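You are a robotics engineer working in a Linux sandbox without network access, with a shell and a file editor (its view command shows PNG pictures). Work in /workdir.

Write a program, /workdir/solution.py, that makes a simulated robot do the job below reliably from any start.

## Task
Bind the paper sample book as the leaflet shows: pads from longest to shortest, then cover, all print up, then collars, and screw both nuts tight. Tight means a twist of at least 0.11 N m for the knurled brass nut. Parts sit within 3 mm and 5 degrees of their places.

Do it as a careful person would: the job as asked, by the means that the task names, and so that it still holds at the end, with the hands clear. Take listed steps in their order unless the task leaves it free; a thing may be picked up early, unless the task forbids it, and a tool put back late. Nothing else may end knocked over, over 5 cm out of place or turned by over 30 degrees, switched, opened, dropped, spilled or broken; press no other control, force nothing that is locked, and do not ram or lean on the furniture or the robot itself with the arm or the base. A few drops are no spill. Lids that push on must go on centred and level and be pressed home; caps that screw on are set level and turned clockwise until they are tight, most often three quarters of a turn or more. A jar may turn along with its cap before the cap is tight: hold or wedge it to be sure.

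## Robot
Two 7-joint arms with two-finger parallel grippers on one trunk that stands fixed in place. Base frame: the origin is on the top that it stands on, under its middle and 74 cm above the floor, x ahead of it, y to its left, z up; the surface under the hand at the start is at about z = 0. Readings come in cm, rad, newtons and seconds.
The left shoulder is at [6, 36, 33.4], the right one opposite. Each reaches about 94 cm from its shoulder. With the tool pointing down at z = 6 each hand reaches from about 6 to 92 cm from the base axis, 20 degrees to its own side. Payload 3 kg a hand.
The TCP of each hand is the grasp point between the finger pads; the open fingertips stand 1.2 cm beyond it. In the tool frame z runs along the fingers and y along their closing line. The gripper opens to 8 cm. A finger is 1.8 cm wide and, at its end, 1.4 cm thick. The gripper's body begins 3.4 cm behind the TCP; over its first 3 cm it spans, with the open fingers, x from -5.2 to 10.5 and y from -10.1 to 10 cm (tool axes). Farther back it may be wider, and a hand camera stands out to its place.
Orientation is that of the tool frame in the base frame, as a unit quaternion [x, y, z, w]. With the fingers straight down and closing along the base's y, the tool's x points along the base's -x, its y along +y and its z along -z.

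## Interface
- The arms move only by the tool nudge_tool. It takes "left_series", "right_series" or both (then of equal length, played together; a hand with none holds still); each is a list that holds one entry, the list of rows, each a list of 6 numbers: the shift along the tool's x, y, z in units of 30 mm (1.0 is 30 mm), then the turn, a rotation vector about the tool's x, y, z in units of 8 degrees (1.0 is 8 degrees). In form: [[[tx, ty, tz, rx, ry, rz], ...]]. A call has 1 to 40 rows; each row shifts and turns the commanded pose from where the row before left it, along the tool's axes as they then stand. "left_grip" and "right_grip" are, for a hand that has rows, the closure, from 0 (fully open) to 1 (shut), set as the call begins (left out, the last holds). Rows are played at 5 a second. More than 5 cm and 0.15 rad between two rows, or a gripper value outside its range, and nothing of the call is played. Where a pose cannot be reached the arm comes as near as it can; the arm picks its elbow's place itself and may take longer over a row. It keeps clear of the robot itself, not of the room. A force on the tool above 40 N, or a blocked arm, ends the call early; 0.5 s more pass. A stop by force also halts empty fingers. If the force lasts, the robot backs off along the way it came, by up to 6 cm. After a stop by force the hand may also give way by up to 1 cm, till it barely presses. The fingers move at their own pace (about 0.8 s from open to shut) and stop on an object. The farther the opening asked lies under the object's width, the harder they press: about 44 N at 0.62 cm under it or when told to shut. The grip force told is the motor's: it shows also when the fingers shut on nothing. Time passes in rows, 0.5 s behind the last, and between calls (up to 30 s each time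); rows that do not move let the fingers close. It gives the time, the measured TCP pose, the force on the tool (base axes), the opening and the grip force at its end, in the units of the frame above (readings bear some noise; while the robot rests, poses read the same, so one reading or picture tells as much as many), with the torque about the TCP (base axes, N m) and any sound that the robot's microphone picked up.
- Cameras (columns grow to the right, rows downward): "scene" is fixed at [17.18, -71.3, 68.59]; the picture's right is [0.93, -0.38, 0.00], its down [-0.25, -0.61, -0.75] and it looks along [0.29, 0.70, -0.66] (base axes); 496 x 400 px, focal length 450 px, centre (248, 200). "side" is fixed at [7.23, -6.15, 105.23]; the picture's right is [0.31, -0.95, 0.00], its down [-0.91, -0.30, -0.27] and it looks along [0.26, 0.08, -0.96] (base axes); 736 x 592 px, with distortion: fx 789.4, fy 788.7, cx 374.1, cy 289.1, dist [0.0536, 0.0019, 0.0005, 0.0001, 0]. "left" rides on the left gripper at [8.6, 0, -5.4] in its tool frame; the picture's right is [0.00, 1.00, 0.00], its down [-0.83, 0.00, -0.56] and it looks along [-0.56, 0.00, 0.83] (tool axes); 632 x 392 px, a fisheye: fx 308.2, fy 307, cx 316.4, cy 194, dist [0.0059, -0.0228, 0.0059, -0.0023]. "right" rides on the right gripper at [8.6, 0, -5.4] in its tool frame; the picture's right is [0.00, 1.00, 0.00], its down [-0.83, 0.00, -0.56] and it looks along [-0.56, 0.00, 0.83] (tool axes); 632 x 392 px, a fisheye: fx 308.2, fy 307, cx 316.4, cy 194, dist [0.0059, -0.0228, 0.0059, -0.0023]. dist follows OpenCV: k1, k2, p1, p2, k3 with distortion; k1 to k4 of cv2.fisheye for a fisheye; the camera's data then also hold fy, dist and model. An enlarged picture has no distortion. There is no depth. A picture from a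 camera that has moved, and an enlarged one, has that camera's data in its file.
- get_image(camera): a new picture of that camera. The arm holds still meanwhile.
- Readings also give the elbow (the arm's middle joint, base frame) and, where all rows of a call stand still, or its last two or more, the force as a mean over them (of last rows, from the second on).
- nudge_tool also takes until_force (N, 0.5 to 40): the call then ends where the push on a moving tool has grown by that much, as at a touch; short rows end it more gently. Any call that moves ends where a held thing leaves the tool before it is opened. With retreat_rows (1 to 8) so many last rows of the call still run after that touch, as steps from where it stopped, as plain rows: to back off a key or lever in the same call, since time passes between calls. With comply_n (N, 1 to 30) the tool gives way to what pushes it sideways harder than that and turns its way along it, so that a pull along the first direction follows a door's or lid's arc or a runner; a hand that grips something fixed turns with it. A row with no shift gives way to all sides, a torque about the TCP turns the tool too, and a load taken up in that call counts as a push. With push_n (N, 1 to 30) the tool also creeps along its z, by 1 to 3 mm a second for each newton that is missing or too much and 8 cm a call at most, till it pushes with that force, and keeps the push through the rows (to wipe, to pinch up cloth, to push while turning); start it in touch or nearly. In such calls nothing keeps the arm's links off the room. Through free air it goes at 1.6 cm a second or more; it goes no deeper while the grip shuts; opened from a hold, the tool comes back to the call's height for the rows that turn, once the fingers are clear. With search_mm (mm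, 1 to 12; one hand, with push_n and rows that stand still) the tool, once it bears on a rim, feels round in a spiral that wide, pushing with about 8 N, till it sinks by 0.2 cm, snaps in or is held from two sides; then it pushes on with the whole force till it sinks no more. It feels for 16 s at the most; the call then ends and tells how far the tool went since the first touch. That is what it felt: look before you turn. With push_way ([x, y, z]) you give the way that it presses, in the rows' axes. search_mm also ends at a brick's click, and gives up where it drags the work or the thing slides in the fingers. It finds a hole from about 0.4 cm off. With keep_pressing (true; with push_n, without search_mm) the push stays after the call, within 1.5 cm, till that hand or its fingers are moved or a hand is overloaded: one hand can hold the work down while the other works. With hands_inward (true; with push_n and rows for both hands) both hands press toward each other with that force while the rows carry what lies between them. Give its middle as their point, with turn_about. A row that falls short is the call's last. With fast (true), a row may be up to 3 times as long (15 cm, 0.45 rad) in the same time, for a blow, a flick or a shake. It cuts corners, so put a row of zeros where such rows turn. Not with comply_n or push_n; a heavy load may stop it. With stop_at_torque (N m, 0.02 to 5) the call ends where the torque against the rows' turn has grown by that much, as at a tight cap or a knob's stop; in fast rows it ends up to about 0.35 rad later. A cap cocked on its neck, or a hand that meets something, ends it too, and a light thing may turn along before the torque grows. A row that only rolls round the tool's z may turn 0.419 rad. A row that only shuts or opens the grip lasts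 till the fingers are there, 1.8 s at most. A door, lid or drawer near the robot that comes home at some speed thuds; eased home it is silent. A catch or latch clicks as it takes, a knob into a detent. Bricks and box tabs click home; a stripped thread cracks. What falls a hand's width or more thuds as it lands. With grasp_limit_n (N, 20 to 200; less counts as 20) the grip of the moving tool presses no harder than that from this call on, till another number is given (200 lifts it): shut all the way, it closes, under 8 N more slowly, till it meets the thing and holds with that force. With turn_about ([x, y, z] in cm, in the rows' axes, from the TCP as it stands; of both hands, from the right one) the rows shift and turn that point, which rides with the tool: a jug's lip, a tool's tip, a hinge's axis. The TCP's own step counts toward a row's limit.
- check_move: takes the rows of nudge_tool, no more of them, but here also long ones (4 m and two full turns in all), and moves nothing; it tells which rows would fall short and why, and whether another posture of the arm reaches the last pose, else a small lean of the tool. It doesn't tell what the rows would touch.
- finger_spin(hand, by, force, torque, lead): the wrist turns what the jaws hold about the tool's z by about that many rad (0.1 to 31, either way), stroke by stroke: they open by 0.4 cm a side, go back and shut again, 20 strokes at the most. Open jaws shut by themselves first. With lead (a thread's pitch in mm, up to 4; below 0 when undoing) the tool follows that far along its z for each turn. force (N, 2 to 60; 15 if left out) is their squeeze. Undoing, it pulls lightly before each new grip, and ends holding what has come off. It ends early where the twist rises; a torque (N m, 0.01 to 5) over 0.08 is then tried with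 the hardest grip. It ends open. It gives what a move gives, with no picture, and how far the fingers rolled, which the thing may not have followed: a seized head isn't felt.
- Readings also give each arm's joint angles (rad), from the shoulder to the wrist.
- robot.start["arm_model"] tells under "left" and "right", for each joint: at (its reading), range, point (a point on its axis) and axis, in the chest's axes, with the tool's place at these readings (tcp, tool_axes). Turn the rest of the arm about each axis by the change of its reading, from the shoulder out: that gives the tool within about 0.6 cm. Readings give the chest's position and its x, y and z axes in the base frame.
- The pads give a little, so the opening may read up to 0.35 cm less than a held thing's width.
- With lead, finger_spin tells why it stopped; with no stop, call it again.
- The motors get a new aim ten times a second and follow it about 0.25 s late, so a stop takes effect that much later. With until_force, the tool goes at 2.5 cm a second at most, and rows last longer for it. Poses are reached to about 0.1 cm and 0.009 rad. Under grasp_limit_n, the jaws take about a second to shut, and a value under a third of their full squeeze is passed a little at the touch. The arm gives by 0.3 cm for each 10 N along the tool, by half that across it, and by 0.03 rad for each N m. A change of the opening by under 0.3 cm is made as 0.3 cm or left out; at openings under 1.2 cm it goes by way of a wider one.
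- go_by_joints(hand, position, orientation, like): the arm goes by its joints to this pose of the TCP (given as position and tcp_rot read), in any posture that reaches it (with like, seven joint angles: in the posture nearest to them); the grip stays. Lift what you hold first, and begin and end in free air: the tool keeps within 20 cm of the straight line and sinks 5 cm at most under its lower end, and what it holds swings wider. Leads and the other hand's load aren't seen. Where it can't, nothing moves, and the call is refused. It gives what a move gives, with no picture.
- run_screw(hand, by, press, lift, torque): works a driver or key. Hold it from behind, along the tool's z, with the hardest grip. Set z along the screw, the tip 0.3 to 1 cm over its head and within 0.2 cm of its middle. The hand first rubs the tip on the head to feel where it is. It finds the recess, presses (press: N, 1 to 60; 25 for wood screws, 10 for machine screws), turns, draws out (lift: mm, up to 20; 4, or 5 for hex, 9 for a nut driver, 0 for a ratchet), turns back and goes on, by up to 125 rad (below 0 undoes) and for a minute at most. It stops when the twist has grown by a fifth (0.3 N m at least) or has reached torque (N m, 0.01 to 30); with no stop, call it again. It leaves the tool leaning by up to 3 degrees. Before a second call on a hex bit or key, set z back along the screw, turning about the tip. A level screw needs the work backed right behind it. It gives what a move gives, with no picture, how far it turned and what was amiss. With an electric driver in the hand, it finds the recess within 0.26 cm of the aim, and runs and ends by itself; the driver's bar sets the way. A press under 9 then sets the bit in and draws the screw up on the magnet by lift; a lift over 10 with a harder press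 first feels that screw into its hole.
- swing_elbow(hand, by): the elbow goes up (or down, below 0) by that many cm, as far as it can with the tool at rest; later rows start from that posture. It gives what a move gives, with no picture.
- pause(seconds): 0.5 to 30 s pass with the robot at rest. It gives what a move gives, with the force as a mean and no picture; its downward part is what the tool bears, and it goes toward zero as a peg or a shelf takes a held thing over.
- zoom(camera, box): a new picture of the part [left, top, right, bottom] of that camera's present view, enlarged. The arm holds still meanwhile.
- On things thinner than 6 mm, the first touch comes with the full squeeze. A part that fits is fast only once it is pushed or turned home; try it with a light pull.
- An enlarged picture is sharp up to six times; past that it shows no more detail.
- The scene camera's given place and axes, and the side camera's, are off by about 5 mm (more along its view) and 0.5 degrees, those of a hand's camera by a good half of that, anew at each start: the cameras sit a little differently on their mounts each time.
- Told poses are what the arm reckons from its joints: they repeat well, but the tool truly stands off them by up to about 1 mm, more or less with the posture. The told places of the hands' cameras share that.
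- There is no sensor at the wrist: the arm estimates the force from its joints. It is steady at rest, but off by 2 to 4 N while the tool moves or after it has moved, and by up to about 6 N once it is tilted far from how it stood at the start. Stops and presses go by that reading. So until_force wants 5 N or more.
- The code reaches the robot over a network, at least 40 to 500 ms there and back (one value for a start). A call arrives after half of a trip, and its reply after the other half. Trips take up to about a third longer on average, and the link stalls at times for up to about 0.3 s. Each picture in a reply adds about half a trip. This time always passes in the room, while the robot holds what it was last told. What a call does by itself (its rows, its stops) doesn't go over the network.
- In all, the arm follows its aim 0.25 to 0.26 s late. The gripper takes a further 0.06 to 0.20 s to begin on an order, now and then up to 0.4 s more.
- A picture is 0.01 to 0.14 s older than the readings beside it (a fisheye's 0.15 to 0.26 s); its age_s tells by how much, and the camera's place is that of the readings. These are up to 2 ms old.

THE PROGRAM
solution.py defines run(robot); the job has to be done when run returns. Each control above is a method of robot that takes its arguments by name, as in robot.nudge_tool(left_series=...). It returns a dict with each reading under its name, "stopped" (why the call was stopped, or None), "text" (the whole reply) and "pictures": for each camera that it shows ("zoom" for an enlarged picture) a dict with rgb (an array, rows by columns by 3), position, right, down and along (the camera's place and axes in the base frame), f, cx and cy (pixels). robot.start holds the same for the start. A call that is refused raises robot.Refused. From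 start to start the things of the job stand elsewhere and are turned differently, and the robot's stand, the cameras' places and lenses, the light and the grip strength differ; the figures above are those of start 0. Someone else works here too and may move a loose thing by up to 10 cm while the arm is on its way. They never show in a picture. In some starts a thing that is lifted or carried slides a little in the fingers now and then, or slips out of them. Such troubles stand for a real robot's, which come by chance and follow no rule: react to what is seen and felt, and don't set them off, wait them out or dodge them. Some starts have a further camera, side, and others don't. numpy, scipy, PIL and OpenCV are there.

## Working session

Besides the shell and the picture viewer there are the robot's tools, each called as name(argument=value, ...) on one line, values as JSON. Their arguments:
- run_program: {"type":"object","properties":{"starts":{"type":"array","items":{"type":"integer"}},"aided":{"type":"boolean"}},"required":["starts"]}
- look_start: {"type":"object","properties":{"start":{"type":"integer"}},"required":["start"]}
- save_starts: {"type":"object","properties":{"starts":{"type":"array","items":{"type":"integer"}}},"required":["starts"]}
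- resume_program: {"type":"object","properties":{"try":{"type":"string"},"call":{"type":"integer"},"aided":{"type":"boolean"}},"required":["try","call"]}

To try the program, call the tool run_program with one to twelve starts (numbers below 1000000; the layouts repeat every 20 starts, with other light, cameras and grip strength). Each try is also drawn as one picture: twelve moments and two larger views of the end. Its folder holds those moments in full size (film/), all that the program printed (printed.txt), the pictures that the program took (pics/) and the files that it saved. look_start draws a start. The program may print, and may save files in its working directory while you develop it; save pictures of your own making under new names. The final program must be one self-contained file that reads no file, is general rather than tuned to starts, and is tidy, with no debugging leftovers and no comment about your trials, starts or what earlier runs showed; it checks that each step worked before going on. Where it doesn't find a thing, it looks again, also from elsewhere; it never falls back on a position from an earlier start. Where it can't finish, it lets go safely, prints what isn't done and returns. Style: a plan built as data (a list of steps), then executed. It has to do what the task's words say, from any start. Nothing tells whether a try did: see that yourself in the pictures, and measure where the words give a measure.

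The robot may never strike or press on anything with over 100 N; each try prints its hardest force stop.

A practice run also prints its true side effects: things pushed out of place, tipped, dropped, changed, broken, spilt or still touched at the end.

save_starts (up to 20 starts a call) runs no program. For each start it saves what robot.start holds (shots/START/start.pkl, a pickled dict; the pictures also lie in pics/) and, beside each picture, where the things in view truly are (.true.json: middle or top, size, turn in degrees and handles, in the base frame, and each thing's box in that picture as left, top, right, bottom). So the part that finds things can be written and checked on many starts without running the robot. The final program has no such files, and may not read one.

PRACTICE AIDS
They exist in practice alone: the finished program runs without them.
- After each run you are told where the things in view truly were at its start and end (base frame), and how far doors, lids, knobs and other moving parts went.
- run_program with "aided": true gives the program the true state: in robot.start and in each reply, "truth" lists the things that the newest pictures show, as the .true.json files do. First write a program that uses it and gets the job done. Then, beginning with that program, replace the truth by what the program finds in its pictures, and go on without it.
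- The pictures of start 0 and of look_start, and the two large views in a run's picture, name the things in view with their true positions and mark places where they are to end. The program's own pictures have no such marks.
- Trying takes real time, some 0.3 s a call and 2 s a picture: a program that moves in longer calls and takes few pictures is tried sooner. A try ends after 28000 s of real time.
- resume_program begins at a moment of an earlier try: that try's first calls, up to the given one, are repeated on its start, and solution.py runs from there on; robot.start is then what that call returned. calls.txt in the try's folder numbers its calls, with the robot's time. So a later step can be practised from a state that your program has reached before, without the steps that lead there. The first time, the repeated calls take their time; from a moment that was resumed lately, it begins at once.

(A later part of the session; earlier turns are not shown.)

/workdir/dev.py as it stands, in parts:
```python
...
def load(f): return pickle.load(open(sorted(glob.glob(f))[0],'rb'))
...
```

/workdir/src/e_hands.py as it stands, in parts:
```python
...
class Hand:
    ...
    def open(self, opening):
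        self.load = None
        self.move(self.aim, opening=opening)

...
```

```bash
cd /workdir && for d in runs/04[0-4]_start* runs/03[5-9]_start*; do n=$(grep -c TWIST $d/log.txt); if [ $n -gt 0 ]; then echo $d $(grep -E "tighten_nut.*o1\.[0-9]+/" $d/log.txt | grep -oE "o1\.[0-9]+/[0-9]+" | sort | uniq -c | sort -rn | head -1 | awk '{print $2}') $(grep -E "TWIST|STEP 17" $d/log.txt | awk '{if ($1=="==") printf "|| "; else printf "%d ", $2*100}' | cut -c1-200); fi; done
```

```text
runs/044_start102 o1.68/31 18 16 20 13 0 -1 17 23 15 || 13 24 16 0 4 13 14 7 -6 19 -5 2
runs/044_start111 o1.67/24 22 11 18 8 12 -1 21 17 17 || 4 10 8 10 32 17 19 28 5
runs/044_start113 o1.71/31 21 15 24 12 6 4 27 15 9 || 9 8 -6 -1 8 1 21 16 7 19 14 3
runs/044_start115 o1.70/30 18 20 16 13 -6 -2 10 6 0 6 2 8 12 6 9 8 -2 2 5 3 11 6 0 3 7 3 10 4 3 -4 10 -4 10 14 4 3 15 2 9 3 0 11 13 5 7 9 1 4 11 -6 13 11 7 -5 7 -1 8 7 4 10 12 -5 4 9 1 -5 1 4 7 10 6 5 13 6 4 14 3 5 11 4 7 12 -2
runs/044_start116 o1.66/37 12 13 16 13 18 41 -4 11 33 || -2 6 3 6 7 3 16 19 19 24 25 20
runs/044_start119 o1.66/26 8 12 11 5 2 -4 16 21 6 13 9 2 16 14 9 || 2 5 5 15 19 15 17 12 15
runs/035_start42 o1.67/39 3 1 7 2 2 2 8 9 6 -1 18 26 || -2 0 -2 -1 4 -1 8 6 4 7 4 3 26 12 11 14 23 23
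runs/035_start50 o1.68/36 14 8 6 15 18 13 || 10 3 4 -3 -4 15 28 20 10
runs/035_start52 o1.68/22 2 5 0 14 11 10 13 19 2 || 8 7 11 18 18 18
runs/035_start54 o1.66/37 13 1 13 6 0 22 3 -5 31 || 22 17 5
runs/035_start57 o1.72/30 9 12 16 10 3 0 16 18 15 || 0 1 0 3 17 13 9 7 -5 20 10 3
runs/035_start58 o1.71/28 8 15 8 14 16 8 || 2 2 8 16 10 13 19 14 7
runs/035_start63 o1.67/37 4 12 28 24 22 16 || 9 6 6 18 19 24
runs/036_start64 o1.73/23 16 7 8 10 7 6 5 11 8 26 15 11 || 16 16 12 -5 10 7 10 14 11 8 9 6 3 1 19 24 23 12 3 -1 11 28 14 11 13 2 2 -2 17 22 12
runs/036_start65 o1.67/35 23 17 27 || 22 19 19 11 5 -4 25 33 18 12 15 2 23 28 24 15 4 27 23 17 11 1 16 33 20 11 15 6 14 23 26
runs/036_start66 o1.68/27 17 11 19 || 15 22 12 13 11 12 18 15 16 26 14 -1 3 0 9 1 10 -3 8 13 14 21 10 6 3 1 3 14 21 17 11 -4 6 22 13 13 13 15 11 3 16 -2 12 13 9
runs/036_start68 o1.63/40 16 23 15 || 3 18 26 -1 19 30 25 15 4 -2 17 31 23 16 10 -5 18 18 18 19 21 14 25 28 25 20 12 4 11 30 20
runs/036_start69 o1.70/25 10 9 10 9 12 0 -3 22 1 5 22 14 || 2 12 -4 3 4 5 10 5 2 26 18 11 3 2 10 19 14 10 3 1 12 25 20 7 5 1 -3 3 25 12 10 7 -2 7 23 10 4 4 0 11
```

```bash
cd /workdir && ls runs/044_start111 | head -40; cat runs/044_start111/printed.txt | head -60; cat ed.py
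```

```text
calls.txt
dbg
film
film.png
log.txt
pics
printed.txt
solution.py
state00.pkl
state01.pkl
state02.pkl
state03.pkl
state04.pkl
state05.pkl
state06.pkl
state07.pkl
state08.pkl
state09.pkl
state10.pkl
state11.pkl
state12.pkl
state13.pkl
state14.pkl
state15.pkl
state16.pkl
state17.pkl
state18.pkl
put on the blue pad: the blue pad slipped out of the fingers
The first nut stood a twist of 0.22 N m.
The second nut stood a twist of 0.32 N m.
The book is bound and both nuts are tight.
d,e,f,g='src/d_vision.py','src/e_hands.py','src/f_bench.py','src/g_job.py'
def sub(f,a,b,n=1):
    s=open(f).read(); assert s.count(a)>=1,(f,a); open(f,'w').write(s.replace(a,b,n))
def between(f,a,b,new):
    s=open(f).read(); i=s.index(a); j=s.index(b,i); open(f,'w').write(s[:i]+new+s[j:])
```

```bash
cd /workdir && cat > t61.py <<'E'
import glob,pickle,numpy as np,sys
for d in sorted(glob.glob('runs/044_start*')+glob.glob('runs/03[56]_start*')):
    fs=sorted(glob.glob(d+'/dbg/*.pkl'))
    if not fs: continue
    best=None
    for f in fs[::-1][:60]:
        T=pickle.load(open(f,'rb')).get('truth') or []
        if sum('pad' in t['name'] or 'sheet' in t['name'] for t in T)>=6: best=(f,T);break
    if not best: print(d,'none'); continue
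    f,T=best
    print(d,f[-7:],len(fs))
    if d.endswith('111'):
        for t in T: print(t)
E
python3 t61.py
```

```text
runs/035_start42 173.pkl 156
runs/035_start50 177.pkl 159
runs/035_start52 183.pkl 165
runs/035_start54 171.pkl 154
runs/035_start57 175.pkl 158
runs/035_start58 182.pkl 164
runs/035_start63 176.pkl 159
runs/035_start64 157.pkl 137
runs/036_start60 092.pkl 80
runs/036_start61 081.pkl 70
runs/036_start64 180.pkl 162
runs/036_start65 177.pkl 160
runs/036_start66 184.pkl 166
runs/036_start67 054.pkl 49
runs/036_start68 175.pkl 158
runs/036_start69 171.pkl 155
runs/044_start102 175.pkl 157
runs/044_start111 167.pkl 149
{'name': 'back board with posts', 'centre': [29.6, -2.8, 3.9], 'size': [20.0, 5.6, 7.2], 'yaw': -91.0, 'tilt': 0, 'foot_top_z': [0.3, 7.5]}
{'name': 'purple paper pad', 'centre': [29.6, -2.6, 1.0], 'size': [19.6, 5.6, 0.6], 'yaw': -91.0, 'tilt': 0, 'foot_top_z': [0.7, 1.3]}
{'name': 'blue paper pad', 'centre': [29.6, -1.9, 1.6], 'size': [18.2, 5.6, 0.6], 'yaw': -91.0, 'tilt': 0, 'foot_top_z': [1.2, 1.9]}
{'name': 'green paper pad', 'centre': [29.6, -1.1, 2.2], 'size': [16.8, 5.6, 0.6], 'yaw': -91.0, 'tilt': 0, 'foot_top_z': [1.8, 2.5]}
{'name': 'yellow paper pad', 'centre': [29.9, -0.5, 2.8], 'size': [15.4, 5.6, 0.6], 'yaw': -89.0, 'tilt': 0, 'foot_top_z': [2.4, 3.1]}
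{'name': 'orange paper pad', 'centre': [29.7, 0.2, 3.4], 'size': [14.0, 5.6, 0.6], 'yaw': -90.0, 'tilt': 0, 'foot_top_z': [3.0, 3.7]}
{'name': 'red paper pad', 'centre': [29.8, 0.9, 4.0], 'size': [12.6, 5.6, 0.6], 'yaw': -90.0, 'tilt': 0, 'foot_top_z': [3.6, 4.3]}
{'name': 'pink paper pad', 'centre': [29.7, 1.6, 4.6], 'size': [11.2, 5.6, 0.6], 'yaw': -90.0, 'tilt': 0, 'foot_top_z': [4.2, 4.9]}
{'name': 'white paper pad', 'centre': [29.7, 2.3, 5.1], 'size': [9.8, 5.6, 0.6], 'yaw': -90.0, 'tilt': 0, 'foot_top_z': [4.8, 5.5]}
{'name': 'front cover', 'centre': [29.7, 3.0, 5.6], 'size': [8.4, 5.6, 0.3], 'yaw': -90.0, 'tilt': 0, 'foot_top_z': [5.4, 5.8]}
{'name': 'steel collar', 'centre': [31.5, 5.9, 6.1], 'size': [1.5, 1.5, 0.8], 'yaw': -17.0, 'tilt': 0, 'foot_top_z': [5.7, 6.5]}
{'name': 'steel collar', 'centre': [27.9, 6.0, 6.1], 'size': [1.5, 1.5, 0.8], 'yaw': -17.0, 'tilt': 0, 'foot_top_z': [5.7, 6.5]}
{'name': 'knurled brass nut', 'centre': [31.5, 6.0, 7.3], 'size': [1.8, 1.7, 1.4], 'yaw': -122.0, 'tilt': 0, 'foot_top_z': [6.5, 8.0]}
{'name': 'knurled brass nut', 'centre': [27.9, 6.0, 7.2], 'size': [1.8, 1.7, 1.4], 'yaw': 141.0, 'tilt': 0, 'foot_top_z': [6.5, 8.0]}
{'name': 'green work mat', 'centre': [29.5, -3.0, 0.2], 'size': [27.0, 15.0, 0.3], 'yaw': -90.0, 'tilt': 0, 'foot_top_z': [0.0, 0.3]}
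{'name': 'cover board', 'centre': [44.0, -3.0, 0.8], 'size': [27.0, 7.5, 1.6], 'yaw': -90.0, 'tilt': 0, 'foot_top_z': [0.0, 1.6]}
runs/044_start113 168.pkl 150
runs/044_start115 177.pkl 156
runs/044_start116 168.pkl 150
runs/044_start119 176.pkl 157
```

```bash
cd /workdir && cat > t61.py <<'E'
import glob,pickle,numpy as np,sys
pat=sys.argv[1:] or ['runs/044_start*','runs/03[56]_start*']
for d in sorted(sum((glob.glob(p) for p in pat),[])):
    fs=sorted(glob.glob(d+'/dbg/*.pkl'))
    if not fs: continue
    best=None
    for f in fs[::-1][:60]:
        T=pickle.load(open(f,'rb')).get('truth') or []
        if sum('paper pad' in t['name'] for t in T)>=8 and any('back' in t['name'] for t in T): best=(f,T);break
    if not best: continue
    f,T=best
    B=[t for t in T if 'back' in t['name']][0]
    a=np.radians(B['yaw']); n=np.array([-np.sin(a),np.cos(a)])
    out=[]
    for t in T:
        if 'paper pad' in t['name'] or 'front' in t['name']:
            out.append('%s %+.2f/%+d'%(t['name'][:2],n@(np.array(t['centre'][:2])-B['centre'][:2]),t['yaw']-B['yaw']))
    print(d[5:],B['centre'][:2],B['yaw'],' '.join(out))
E
python3 t61.py
```

```text
035_start42 [29.6, 2.3] -90.0 pu +0.00/+0 bl +0.00/+0 gr -0.10/+0 ye -0.10/+0 or -0.10/+0 re -0.10/+0 pi +0.00/+0 wh +0.00/+0 fr -0.10/+0
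035_start50 [29.6, 2.1] -91.0 pu -0.00/+0 bl -0.01/+0 gr +0.07/+0 ye +0.06/+0 or +0.05/+0 re +0.04/+0 pi +0.02/+0 wh +0.01/+0 fr +0.00/+0
035_start52 [29.4, 2.2] -91.0 pu -0.00/+0 bl -0.01/+0 gr +0.07/+0 ye +0.06/+0 or -0.05/+0 re -0.06/+0 pi +0.02/+0 wh +0.01/+0 fr +0.00/+0
035_start54 [29.5, 2.5] -91.0 pu -0.00/+0 bl -0.02/+0 gr -0.03/+0 ye +0.06/+0 or +0.05/+0 re -0.06/+0 pi +0.02/+0 wh +0.01/+0 fr +0.00/+0
035_start57 [29.1, 1.8] -90.0 pu +0.00/+0 bl +0.10/+0 gr +0.10/+0 ye +0.10/+0 or +0.10/+0 re +0.10/+0 pi +0.10/+0 wh +0.00/+0 fr +0.00/+0
035_start58 [29.4, -2.7] -91.0 pu -0.00/+0 bl -0.02/+0 gr -0.03/+0 ye -0.04/+0 or -0.05/+0 re -0.06/+0 pi +0.02/+0 wh +0.11/+1 fr -0.10/+0
035_start63 [29.4, 2.0] -90.0 pu +0.00/+0 bl +0.00/+0 gr +0.00/+0 ye +0.10/+0 or +0.00/+0 re +0.00/+0 pi +0.00/+0 wh +0.00/+0 fr +0.00/+0
035_start64 [29.6, -3.1] -89.0 pu +0.00/+0 bl -0.08/+0 gr -0.07/+0 ye -0.06/+0 or -0.05/+0 re -0.14/+0 pi -0.02/+0 wh -0.21/-1 fr -0.10/-1
036_start60 [29.6, 2.3] -90.0 pu -0.10/+0 bl -0.10/+0 gr -0.10/+0 ye -0.10/-1 or -0.10/+0 re -6.00/+0 pi +11.20/+0 wh +2.60/+0 fr +15.90/+4
036_start61 [29.5, 1.9] -90.0 pu +0.00/+0 bl +0.00/+0 gr -0.10/+0 ye +0.10/+1 or +20.30/+1 re -6.10/+1 pi +11.10/+1 wh +3.10/+1 fr +14.50/+0
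036_start64 [29.5, -3.2] -93.0 pu -0.01/+0 bl -0.05/+0 gr -0.08/+0 ye -0.03/+1 or -0.06/+1 re -0.09/+1 pi -0.03/+1 wh -0.07/+1 fr -0.10/+1
036_start65 [29.9, -4.4] -86.0 pu +0.01/+0 bl +0.06/+0 gr +0.01/+0 ye +0.06/+0 or +0.11/+0 re +0.06/+0 pi +0.11/+0 wh +0.16/+1 fr +0.11/+0
036_start66 [19.8, 19.8] 146.0 pu +0.03/+0 bl +0.02/+0 gr +0.02/+0 ye +0.07/+0 or +0.07/+0 re +0.06/+0 pi +0.06/+0 wh -0.03/+0 fr +0.02/+0
036_start67 [29.5, 2.1] -90.0 pu +0.00/+0 bl +0.00/+0 gr +0.80/-2 ye +19.90/+0 or +19.90/+0 re -5.90/+0 pi +11.30/+0 wh +2.70/+0 fr +14.50/+0
036_start68 [29.4, 2.4] -92.0 pu -0.01/-1 bl -0.03/+0 gr +0.04/+0 ye +0.12/+0 or +0.10/+0 re +0.07/+0 pi +0.15/+0 wh +0.12/+0 fr +0.10/+0
036_start69 [29.5, 2.3] -91.0 pu -0.00/+1 bl -0.02/+0 gr -0.03/+0 ye -0.04/+1 or +0.05/+1 re -0.06/+1 pi -0.08/+0 wh -0.09/+1 fr -0.10/+1
044_start102 [29.5, 2.1] -92.0 pu -0.01/+0 bl -0.03/+0 gr -0.06/+0 ye +0.02/+0 or -0.10/+0 re -0.03/+0 pi -0.15/-2 wh -0.18/-2 fr -0.00/-1
044_start111 [29.6, -2.8] -91.0 pu -0.00/+0 bl -0.02/+0 gr -0.03/+0 ye +0.26/+2 or +0.05/+1 re +0.14/+1 pi +0.02/+1 wh +0.01/+1 fr -0.00/+1
044_start113 [29.2, 2.4] -90.0 pu +0.00/+0 bl +0.10/+0 gr +0.20/+0 ye +0.10/+0 or +0.20/+0 re +0.20/+0 pi +0.10/+0 wh +0.20/+0 fr +0.10/+0
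044_start115 [29.6, 2.0] -89.0 pu +0.01/+0 bl +0.02/+0 gr -0.07/+0 ye -0.06/+0 or -0.05/+0 re -0.04/+0 pi -0.02/+0 wh -0.01/+0 fr +0.00/+1
044_start116 [30.1, -5.0] -88.0 pu +0.11/+0 bl +0.03/+0 gr +0.06/+0 ye +0.08/+0 or +0.10/+0 re +0.03/+0 pi +0.15/+0 wh +0.08/+0 fr +0.10/+0
044_start119 [29.4, -2.9] -90.0 pu +0.00/+0 bl +0.00/+0 gr +0.00/+0 ye +0.00/+0 or +0.00/+1 re +0.00/+1 pi +0.00/+1 wh +0.00/+1 fr +0.00/+1
```

```bash
cd /workdir && cat lg.sh ls.sh; grep -n -E "STEP|SETBACK" runs/044_start102/log.txt | cut -c1-150; grep -n -E "STEP|SETBACK" runs/036_start66/log.txt | cut -c1-150 | tail -22
```

```text
#!/bin/bash
# lg.sh run "from regex" nth lines [width]
f=$(ls -d /workdir/runs/$1*)/log.txt; n=$(grep -nE "$2" $f | sed -n "${3:-1}p" | cut -d: -f1)
tail -n +$n $f | grep -vE "boards|keep_posture|settle<|survey[0-9]|open<survey|<return_to" | head -${4:-20} | sed -E 's/ M\[[^]]*\]//; s/ +\[(-?[0-9.]+ ){6}-?[0-9.]+\]$//; s/ r[0-9]+ \[/ [/; s/ +$//; s/ [0-9.]+s vs / vs /; s/paper *//; s/^ +//' | cut -c1-${5:-170}
#!/bin/bash
# compact log view: ls.sh run [pattern]
grep -E "${2:-STEP|SETBACK|REFUSED|STOP|END|Trace|Error}" /workdir/runs/$1*/log.txt -h | sed 's/ *$//' | cut -c1-${3:-170}
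1:== STEP 0 find the parts calls 0 clock 0 real 0
33:== STEP 1 put on the purple pad calls 61 clock 84 real 187
69:== STEP 2 put on the blue pad calls 93 clock 135 real 256
106:== STEP 3 put on the green pad calls 126 clock 180 real 317
145:== STEP 4 put on the yellow pad calls 161 clock 227 real 384
189:== STEP 5 put on the orange pad calls 201 clock 278 real 456
229:== STEP 6 put on the red pad calls 237 clock 325 real 523
270:== STEP 7 put on the pink pad calls 274 clock 374 real 586
311:== STEP 8 put on the white pad calls 311 clock 421 real 645
353:== STEP 9 put on the cover calls 349 clock 467 real 707
389:== STEP 10 put on the first collar calls 381 clock 506 real 778
424:== STEP 11 put on the second collar calls 421 clock 545 real 837
521:!! SETBACK a collar is not to be found
597:== STEP 12 put on the first nut calls 756 clock 800 real 1212
632:== STEP 13 put on the second nut calls 797 clock 836 real 1262
670:== STEP 14 run the first nut down calls 841 clock 871 real 1310
747:== STEP 15 run the second nut down calls 926 clock 1016 real 1700
812:== STEP 16 tighten the first nut calls 995 clock 1135 real 2077
860:== STEP 17 tighten the second nut calls 1035 clock 1185 real 2411
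920:== STEP 18 take the hands away calls 1084 clock 1248 real 2814
472:== STEP 11 put on the second collar calls 451 clock 777 real 892
506:== STEP 12 put on the first nut calls 489 clock 831 real 961
545:== STEP 13 put on the second nut calls 533 clock 892 real 1021
576:== STEP 14 run the first nut down calls 569 clock 937 real 1071
649:== STEP 15 run the second nut down calls 650 clock 1105 real 1495
714:== STEP 16 tighten the first nut calls 719 clock 1254 real 2030
739:== STEP 17 tighten the second nut calls 742 clock 1292 real 2249
764:== STEP 18 take the hands away calls 765 clock 1330 real 2486
901:!! SETBACK the right hand has no clear way
914:!! SETBACK the right hand has no clear way
927:!! SETBACK the right hand has no clear way
940:!! SETBACK the right hand has no clear way
953:!! SETBACK the right hand has no clear way
966:!! SETBACK the right hand has no clear way
967:== STEP 18 take the hands away calls 947 clock 1530 real 3387
1032:!! SETBACK the posts are not where they were
1046:!! SETBACK the right hand has no clear way
1061:!! SETBACK the right hand has no clear way
1076:!! SETBACK the right hand has no clear way
1091:!! SETBACK the right hand has no clear way
1106:!! SETBACK the right hand has no clear way
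1121:!! SETBACK the right hand has no clear way
```

```bash
cd /workdir && ./lg.sh 044_start102 "STEP 11" 1 130 150 | grep -vE "travel<stand_over|chk-no" | head -90; sed -n 880,905p runs/036_start66/log.txt | cut -c1-200
```

```text
== STEP 11 put on the second collar calls 421 clock 545 real 837
fit110 match_posts<find_book<survey s0.78 [29.69 10.97 7.47] y88.4 T0.0 0.0s
fit112 examine<find_small_part<fetch s0.37 [42.28 2.47 0.54] y67.4 T73.5 vs knurled bras [0.28 -0.43 -0.96] y-87 T0
share []
share [('collar', np.float64(0.54), '[39.8 -5.1 1.0]')]
share [('collar', np.float64(0.54), '[39.8 -5.1 1.0]')]
share [('collar', np.float64(0.67), '[42.6 12.5 2.2]')]
swept 33s [('collar', '[42.56 12.51 2.16]', 85)]
fit113 examine<find_small_part<fetch s0.40 [43.12 12.61 1.41] y85.8 T73.1 vs knurled bras [1.12 9.71 -0.09] y-87 T0
share [('collar', 0.52, '[42.5 12.6 0.9]')]
fit114 refine<examine<find_small_part s0.50 [42.56 12.56 0.80] y-89.3 T93.3 vs knurled bras [0.56 9.66 -0.70] y-87 T0
refined collar 0.50 [42.56 12.56 0.80] y-89.3 T93.3
share [('collar', np.float64(0.52), '[27.6 0.4 0.8]')]
share [('collar', np.float64(0.55), '[39.9 -5.1 0.9]')]
share [('collar', np.float64(0.55), '[39.9 -5.1 0.9]')]
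share [('collar', np.float64(0.56), '[25.7 12.7 1.1]')]
share [('collar', np.float64(0.71), '[27.0 -3.7 1.5]')]
swept 54s [('collar', '[26.97 -3.75 1.45]', 74)]
fit115 examine<find_small_part<fetch s0.31 [27.11 -3.99 1.69] y4.1 T69.5 vs green work m [-2.39 -5.99 1.49] y-90 T0
share [('collar', 0.47, '[26.4 -4.0 2.7]')]
fit116 refine<examine<find_small_part s0.43 [26.39 -3.97 2.69] y0.1 T57.0 vs back board w [-2.91 -6.17 -1.21] y-92 T0
refined collar 0.43 [26.39 -3.97 2.69] y0.1 T57.0
share [('collar', np.float64(0.54), '[33.0 13.2 6.3]')]
share [('collar', np.float64(0.56), '[39.8 -5.1 1.0]')]
share [('collar', np.float64(0.56), '[39.8 -5.1 1.0]')]
share [('collar', np.float64(0.63), '[27.1 3.4 5.8]')]
share [('collar', np.float64(0.67), '[31.6 0.1 4.2]')]
swept 58s [('collar', '[31.58 0.10 4.22]', 56)]
fit117 examine<find_small_part<fetch s0.48 [31.67 0.16 4.15] y0.5 T55.3 vs back board w [2.37 -2.04 0.25] y-92 T0
share [('collar', 0.5, '[31.0 -0.0 4.7]')]
fit118 refine<examine<find_small_part s0.50 [30.95 -0.05 4.74] y-159.9 T46.4 vs back board w [1.65 -2.25 0.84] y-92 T0
refined collar 0.50 [30.95 -0.05 4.74] y-159.9 T46.4
share [('collar', np.float64(0.53), '[27.3 3.4 6.2]')]
share [('collar', np.float64(0.58), '[39.9 -5.1 0.9]')]
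share [('collar', np.float64(0.58), '[39.9 -5.1 0.9]')]
share [('collar', np.float64(0.58), '[39.9 -5.1 0.9]')]
share [('collar', np.float64(0.71), '[32.3 -7.0 2.1]')]
swept 51s [('collar', '[32.30 -6.97 2.12]', 93)]
fit119 examine<find_small_part<fetch s0.53 [32.39 -6.70 1.95] y-92.2 T94.8 vs steel collar [-7.71 -1.60 1.25] y-91 T90
share [('collar', 0.53, '[32.4 -6.7 1.9]')]
fit120 refine<examine<find_small_part s0.50 [32.40 -6.71 1.93] y-91.1 T94.6 vs steel collar [-7.70 -1.61 1.23] y-91 T90
refined collar 0.50 [32.40 -6.71 1.93] y-91.1 T94.6
!! SETBACK a collar is not to be found
#659 l rise<clear_hands t714.0 [33.21 -10.89 13.93] y0 p0 o1.50/0 F[2 -0 0]
fit121 match_posts<find_book<survey s0.78 [29.65 10.96 7.47] y88.4 T0.0 0.0s
share [('collar', np.float64(0.97), '[40.1 -5.1 0.7]')]
swept 8s [('collar', '[40.10 -5.10 0.70]', 90)]
fit123 examine<find_small_part<fetch s0.95 [40.09 -5.10 0.68] y-7.6 T89.7 vs steel collar [-0.01 0.00 -0.02] y-91 T90
share [('collar', 0.95, '[40.1 -5.1 0.7]')]
fit124 refine<examine<find_small_part s0.95 [40.09 -5.10 0.68] y-7.5 T89.7 vs steel collar [-0.01 0.00 -0.02] y-91 T90
refined collar 0.95 [40.09 -5.10 0.68] y-7.5 T89.7
grasp 1.3s left collar ('cost 3.21', '[-1.18 -0.00 -0.27]', 'pitch -25', '[0.90 -0.00 -0.43]', np.float64(2.5))
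#688 l travel<pick_up<carry_aside t734.5 [39.71 -5.04 5.31] y179 p-25 o2.48/0 F[-1 1 0]
fit125 last_look<pick_up<carry_aside s0.75 [40.21 -5.02 0.68] y-7.5 T89.7 vs steel collar [0.11 0.08 -0.02] y-91 T90
#693 l feel<take<pick_up t740.2 [39.91 -5.04 1.86] y179 p-25 o2.48/0 F[-1 0 2]
#694 l close<grip<take t741.2 [39.92 -4.97 1.85] y179 p-25 o1.33/31 F[-1 0 1]
#695 l lift<pick_up<carry_aside t742.7 [39.94 -4.98 5.33] y179 p-25 o1.33/31 F[-1 -0 0]
fit126 check_load<carry_aside<rearrange s0.97 [40.20 -4.97 4.18] y3.2 T89.8 vs steel collar [0.10 0.03 -0.02] y-92 T90
hold [0.73 -0.01 0.93] mouth [-15.69 -10.52 -3.29]
#699 l travel<put_down<carry_aside t749.4 [34.72 -19.06 5.98] y0 p50 o1.33/31 F[-1 -1 -2]
#700 l put_down<carry_aside<rearrange t750.5 [34.68 -19.09 3.68] y-0 p50 o1.33/31 F[-2 -1 -2]
#701 l feel<put_down<carry_aside t753.1 [34.71 -19.06 2.46] y-0 p50 o1.33/31 F[-3 0 -2]
#702 l open<put_down<carry_aside t754.1 [34.72 -19.07 2.46] y-0 p50 o2.73/0 F[-3 0 -1]
#703 l put_down<carry_aside<rearrange t755.6 [34.71 -19.04 5.99] y-0 p50 o2.73/0 F[-1 -2 -3]
fit127 match_posts<find_book<survey s0.78 [29.62 10.98 7.47] y88.4 T0.0 0.0s
fit129 examine<find_small_part<fetch s0.44 [33.24 -18.89 2.11] y0.2 T5.3 vs steel collar [-0.66 0.21 0.91] y20 T180
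share [('collar', 0.95, '[34.0 -19.1 1.2]')]
fit130 refine<examine<find_small_part s0.95 [34.00 -19.10 1.20] y140.3 T0.1 vs steel collar [0.10 0.00 -0.00] y20 T180
refined collar 0.95 [34.00 -19.10 1.20] y140.3 T0.0
fit131 examine<find_small_part<fetch s0.97 [33.94 -19.11 1.27] y140.3 T0.0 vs steel collar [0.04 -0.01 0.07] y20 T180
share [('collar', 0.97, '[33.9 -19.1 1.3]')]
fit132 refine<examine<find_small_part s0.97 [33.94 -19.11 1.27] y140.3 T0.0 vs steel collar [0.04 -0.01 0.07] y20 T180
refined collar 0.97 [33.94 -19.11 1.20] y140.3 T0.0
grasp 0.3s left collar ('cost 0.00', '[0.00 0.00 1.06]', 'pitch 0', '[0.00 0.00 -1.00]', np.float64(2.5))
#732 l travel<pick_up<fetch t769.8 [33.88 -19.03 5.69] y0 p0 o2.52/0 F[0 1 1]
fit133 last_look<pick_up<fetch s0.98 [33.97 -19.10 1.20] y-0.0 T0.0 vs steel collar [0.07 -0.00 -0.00] y20 T180
  #855 l roll t1470.2 r3283 [31.74 16.13 8.16] y47 p0 o2.33/0 F[-0 2 -0] M[0.07 0.02 0.14]    
  #856 l roll t1472.5 r3295 [31.75 16.13 8.14] y-53 p0 o1.73/27 F[-1 4 -1] M[-0.17 -0.24 -0.06]    
  #857 l roll t1474.9 r3308 [31.72 16.10 8.17] y47 p-0 o2.30/0 F[-2 2 -0] M[-0.17 -0.17 0.03]    
  NUTS extra [('[29.6 3.9]', -92.0), ('[28.2 7.2]', 35.0), ('[31.8 7.2]', -136.0)]
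  #859 l roll t1477.9 r3326 [31.77 16.12 8.16] y-53 p0 o1.73/27 F[0 0 -0] M[0.08 -0.01 0.10]    
  #860 l roll t1480.6 r3341 [31.75 16.11 8.16] y47 p0 o2.33/0 F[-1 2 0] M[-0.11 -0.01 0.11]    
  NUTS extra [('[29.6 3.9]', -92.0), ('[28.2 7.2]', 35.0), ('[31.8 7.2]', -139.0)]
  #862 r open t1482.8 r3350 [29.25 -1.37 2.00] y89 p-25 o7.97/0 F[-0 2 -1] M[-0.26 -0.13 0.10]    
  #863 l leave_nut t1484.4 r3351 [31.70 16.11 11.72] y47 p-0 o2.33/0 F[-0 3 -1] M[-0.21 0.03 0.11]    
  #865 l clear_hands<withdraw t1486.3 r3352 [31.75 16.07 14.07] y47 p-0 o2.33/0 F[-1 3 1] M[-0.26 -0.13 -0.17]    
  #867 r clear_hands<withdraw t1491.5 r3355 [29.24 -1.39 14.04] y89 p-25 o7.97/0 F[0 1 -2] M[-0.04 -0.13 0.15]    
  chk-no reaches<travel<park short: row 1, 2 (row 1: joint 5, 6 at its end (1 is at the shoulder); short by 11.0 cm a
  chk-no reaches<travel<park short: row 2, 3, 4 (row 2: joint 5, 6 at its end (1 is at the shoulder); short by 12.1 c
  chk-no reaches<travel<park short: row 2, 3, 4 (row 2: joint 5, 6 at its end (1 is at the shoulder); short by 17.0 c
  chk-no reaches<travel<park short: row 2, 3, 4 (row 2: joint 5, 6 at its end (1 is at the shoulder); short by 18.9 c
  chk-no reaches<travel<park short: row 2, 3, 4 (row 2: joint 5, 6 at its end (1 is at the shoulder); short by 12.9 c
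  chk-no reaches<travel<park short: row 1, 2, 3, 4 (row 1: joint 5, 6, 7 at its end (1 is at the shoulder); short by 
  chk-no reaches<travel<park short: row 1, 2, 3, 4 (row 1: joint 5, 6 at its end (1 is at the shoulder); short by 5.7
  chk-no reaches<travel<park short: row 3, 4 (row 3: joint 5, 6 at its end (1 is at the shoulder); short by 1.0 cm an
  chk-no reaches<travel<park short: row 3, 4 (row 3: joint 5, 6 at its end (1 is at the shoulder); short by 15.7 cm a
  chk-no reaches<travel<park short: row 1, 2, 3, 4 (row 1: joint 5, 6 at its end (1 is at the shoulder); short by 5.7
!! SETBACK the right hand has no clear way
  #879 r clear_hands t1497.6 r3360 [29.23 -1.39 14.02] y89 p-25 o7.97/0 F[0 1 -2] M[-0.05 -0.13 0.16]    
  #881 r clear_hands<withdraw t1499.1 r3360 [29.23 -1.39 14.02] y89 p-25 o7.97/0 F[-0 1 -2] M[-0.06 -0.15 0.14]    
  chk-no reaches<travel<park short: row 1, 2 (row 1: joint 5, 6 at its end (1 is at the shoulder); short by 11.0 cm a
  chk-no reaches<travel<park short: row 2, 3, 4 (row 2: joint 5, 6 at its end (1 is at the shoulder); short by 12.1 c
```

```bash
cd /workdir && grep -nE "boards|survey[0-9]|share|swept|STEP 1[01]|examine<" runs/044_start102/log.txt | awk -F: '$1<40 || $1>385 && $1<560' | cut -c1-220 | grep -v "travel" | head -60; python3 - <<'E'
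import pickle,glob
for n in ('010','112','123'):
    try: T=pickle.load(open('/workdir/runs/044_start102/dbg/%s.pkl'%n,'rb'))['truth']
    except Exception as e: print(e); continue
    print(n,[(t['name'][:12],t['centre'],t['yaw'],t['tilt']) for t in T if 'collar' in t['name'] or 'nut' in t['name'] or 'cover b' in t['name']])
E
```

```text
8:  survey003 102.3s m[29.3 1.5]90 p[36.4 -27.0]0 p[36.2 30.0]0 c[44.5 1.8]87 l[59.9 1.6]-90 book [29.30 10.38 7.50] 90.0
22:  survey009 12.5s m[29.5 2.0]90 p[36.5 -26.5]0 p[36.5 30.5]-0 c[44.7 2.3]87 l[60.0 2.0]-90 book [29.54 10.82 7.50] 90.1
25:  share [('collar', 1.1, '[42.9 -8.5 1.2]'), ('nut', 1.03, '[48.2 -3.8 1.6]'), ('nut', 0.61, '[41.9 2.7 1.9]'), ('collar', 0.55, '[39.9 -5.1 0.9]')]
28:  share [('collar', 1.1, '[42.9 -8.5 1.2]'), ('nut', 1.03, '[48.2 -3.8 1.6]'), ('nut', 1.01, '[42.0 2.9 1.5]'), ('collar', 0.55, '[39.9 -5.1 0.9]')]
31:  share [('collar', 1.1, '[42.9 -8.5 1.2]'), ('nut', 1.03, '[48.2 -3.8 1.6]'), ('nut', 1.01, '[42.0 2.9 1.5]'), ('collar', 0.61, '[41.9 1.6 0.8]')]
32:  swept 53s [('collar', '[42.85 -8.46 1.21]', 0), ('collar', '[41.87 1.61 0.77]', 84), ('nut', '[48.17 -3.76 1.60]', 1), ('nut', '[42.05 2.90 1.53]', 1)]
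37:  survey011 11.0s m[29.5 2.0]90 p[36.6 -26.5]0 p[36.4 30.5]-0 c[44.7 2.3]87 l[60.0 2.0]-90 book [29.54 10.82 7.50] 90.1
389:== STEP 10 put on the first collar calls 381 clock 506 real 778
393:  survey101 5.8s m[29.5 2.0]90 p[36.5 -26.5]-0 p[36.4 30.5]-0 c[44.7 2.2]87 l[60.1 1.9]-90 book [29.63 10.86 7.53] 88.7
396:  boards [('[36.47 -26.48]', np.float64(-0.0)), ('[36.45 30.46]', np.float64(-0.1)), ('[44.80 2.21]', np.float64(86.8))]
397:  fit102 examine<find_small_part<fetch s0.93 [42.85 -8.49 1.22] y0.0 T0.2 0.1s vs steel collar [0.05 0.01 0.02] y-74 T0
398:  share [('collar', 0.93, '[42.9 -8.5 1.2]')]
399:  fit103 refine<examine<find_small_part s0.93 [42.85 -8.49 1.22] y0.0 T0.2 0.0s vs steel collar [0.05 0.01 0.02] y-74 T0
424:== STEP 11 put on the second collar calls 421 clock 545 real 837
429:  survey111 6.5s m[29.5 2.0]90 p[36.6 -26.5]0 p[36.5 30.5]0 c[44.8 2.2]87 l[60.2 2.0]-90 book [29.65 10.97 7.47] 88.7
432:  boards [('[36.63 -26.48]', np.float64(0.0)), ('[36.46 30.51]', np.float64(0.1)), ('[44.77 2.18]', np.float64(86.8))]
433:  fit112 examine<find_small_part<fetch s0.37 [42.28 2.47 0.54] y67.4 T73.5 0.1s vs knurled bras [0.28 -0.43 -0.96] y-87 T0
434:  share []
437:  share [('collar', np.float64(0.54), '[39.8 -5.1 1.0]')]
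440:  share [('collar', np.float64(0.54), '[39.8 -5.1 1.0]')]
443:  share [('collar', np.float64(0.67), '[42.6 12.5 2.2]')]
444:  swept 33s [('collar', '[42.56 12.51 2.16]', 85)]
447:  boards [('[36.63 -26.48]', np.float64(0.0)), ('[36.46 30.51]', np.float64(0.1)), ('[44.79 2.14]', np.float64(86.8))]
448:  fit113 examine<find_small_part<fetch s0.40 [43.12 12.61 1.41] y85.8 T73.1 0.1s vs knurled bras [1.12 9.71 -0.09] y-87 T0
449:  share [('collar', 0.52, '[42.5 12.6 0.9]')]
450:  fit114 refine<examine<find_small_part s0.50 [42.56 12.56 0.80] y-89.3 T93.3 0.0s vs knurled bras [0.56 9.66 -0.70] y-87 T0
454:  share [('collar', np.float64(0.52), '[27.6 0.4 0.8]')]
457:  share [('collar', np.float64(0.55), '[39.9 -5.1 0.9]')]
460:  share [('collar', np.float64(0.55), '[39.9 -5.1 0.9]')]
463:  share [('collar', np.float64(0.56), '[25.7 12.7 1.1]')]
466:  share [('collar', np.float64(0.71), '[27.0 -3.7 1.5]')]
467:  swept 54s [('collar', '[26.97 -3.75 1.45]', 74)]
470:  boards [('[36.63 -26.48]', np.float64(0.0)), ('[36.46 30.51]', np.float64(0.1)), ('[44.79 2.14]', np.float64(86.8))]
471:  fit115 examine<find_small_part<fetch s0.31 [27.11 -3.99 1.69] y4.1 T69.5 0.1s vs green work m [-2.39 -5.99 1.49] y-90 T0
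472:  share [('collar', 0.47, '[26.4 -4.0 2.7]')]
473:  fit116 refine<examine<find_small_part s0.43 [26.39 -3.97 2.69] y0.1 T57.0 0.0s vs back board w [-2.91 -6.17 -1.21] y-92 T0
477:  share [('collar', np.float64(0.54), '[33.0 13.2 6.3]')]
480:  share [('collar', np.float64(0.56), '[39.8 -5.1 1.0]')]
483:  share [('collar', np.float64(0.56), '[39.8 -5.1 1.0]')]
486:  share [('collar', np.float64(0.63), '[27.1 3.4 5.8]')]
489:  share [('collar', np.float64(0.67), '[31.6 0.1 4.2]')]
490:  swept 58s [('collar', '[31.58 0.10 4.22]', 56)]
493:  boards [('[36.63 -26.48]', np.float64(0.0)), ('[36.46 30.51]', np.float64(0.1)), ('[44.79 2.14]', np.float64(86.8))]
494:  fit117 examine<find_small_part<fetch s0.48 [31.67 0.16 4.15] y0.5 T55.3 0.1s vs back board w [2.37 -2.04 0.25] y-92 T0
495:  share [('collar', 0.5, '[31.0 -0.0 4.7]')]
496:  fit118 refine<examine<find_small_part s0.50 [30.95 -0.05 4.74] y-159.9 T46.4 0.0s vs back board w [1.65 -2.25 0.84] y-92 T0
500:  share [('collar', np.float64(0.53), '[27.3 3.4 6.2]')]
503:  share [('collar', np.float64(0.58), '[39.9 -5.1 0.9]')]
506:  share [('collar', np.float64(0.58), '[39.9 -5.1 0.9]')]
509:  share [('collar', np.float64(0.58), '[39.9 -5.1 0.9]')]
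512:  share [('collar', np.float64(0.71), '[32.3 -7.0 2.1]')]
513:  swept 51s [('collar', '[32.30 -6.97 2.12]', 93)]
516:  boards [('[36.63 -26.48]', np.float64(0.0)), ('[36.46 30.51]', np.float64(0.1)), ('[44.79 2.14]', np.float64(86.8))]
517:  fit119 examine<find_small_part<fetch s0.53 [32.39 -6.70 1.95] y-92.2 T94.8 0.1s vs steel collar [-7.71 -1.60 1.25] y-91 T90
518:  share [('collar', 0.53, '[32.4 -6.7 1.9]')]
519:  fit120 refine<examine<find_small_part s0.50 [32.40 -6.71 1.93] y-91.1 T94.6 0.0s vs steel collar [-7.70 -1.61 1.23] y-91 T90
526:  survey122 3.6s m[29.5 2.0]90 p[36.6 -26.4]0 p[36.4 30.5]0 c[44.7 2.2]87 l[60.1 2.0]-90 book [29.65 10.97 7.47] 88.7
529:  share [('collar', np.float64(0.97), '[40.1 -5.1 0.7]')]
530:  swept 8s [('collar', '[40.10 -5.10 0.70]', 90)]
533:  boards [('[36.62 -26.43]', np.float64(0.1)), ('[36.45 30.51]', np.float64(0.1)), ('[44.76 2.18]', np.float64(86.8))]
010 [('steel collar', [40.1, -5.1, 0.7], -91.0, 90), ('steel collar', [42.8, -8.5, 1.2], -74.0, 0), ('knurled bras', [48.1, -3.8, 1.5], -80.0, 0), ('knurled bras', [42.0, 2.9, 1.5], -87.0, 0), ('cover board', [44.8, 2.2, 0.8], -93.0, 0)]
112 [('steel collar', [40.1, -5.1, 0.7], -91.0, 90), ('steel collar', [27.8, 11.1, 6.2], -109.0, 0), ('knurled bras', [48.1, -3.8, 1.5], -80.0, 0), ('knurled bras', [42.0, 2.9, 1.5], -87.0, 0), ('cover board', [44.8, 2.2, 0.8], -93.0, 0)]
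123 [('steel collar', [40.1, -5.1, 0.7], -91.0, 90), ('steel collar', [27.8, 11.1, 6.2], -109.0, 0), ('knurled bras', [48.1, -3.8, 1.5], -80.0, 0), ('knurled bras', [42.0, 2.9, 1.5], -87.0, 0), ('cover board', [44.8, 2.2, 0.8], -93.0, 0)]
```

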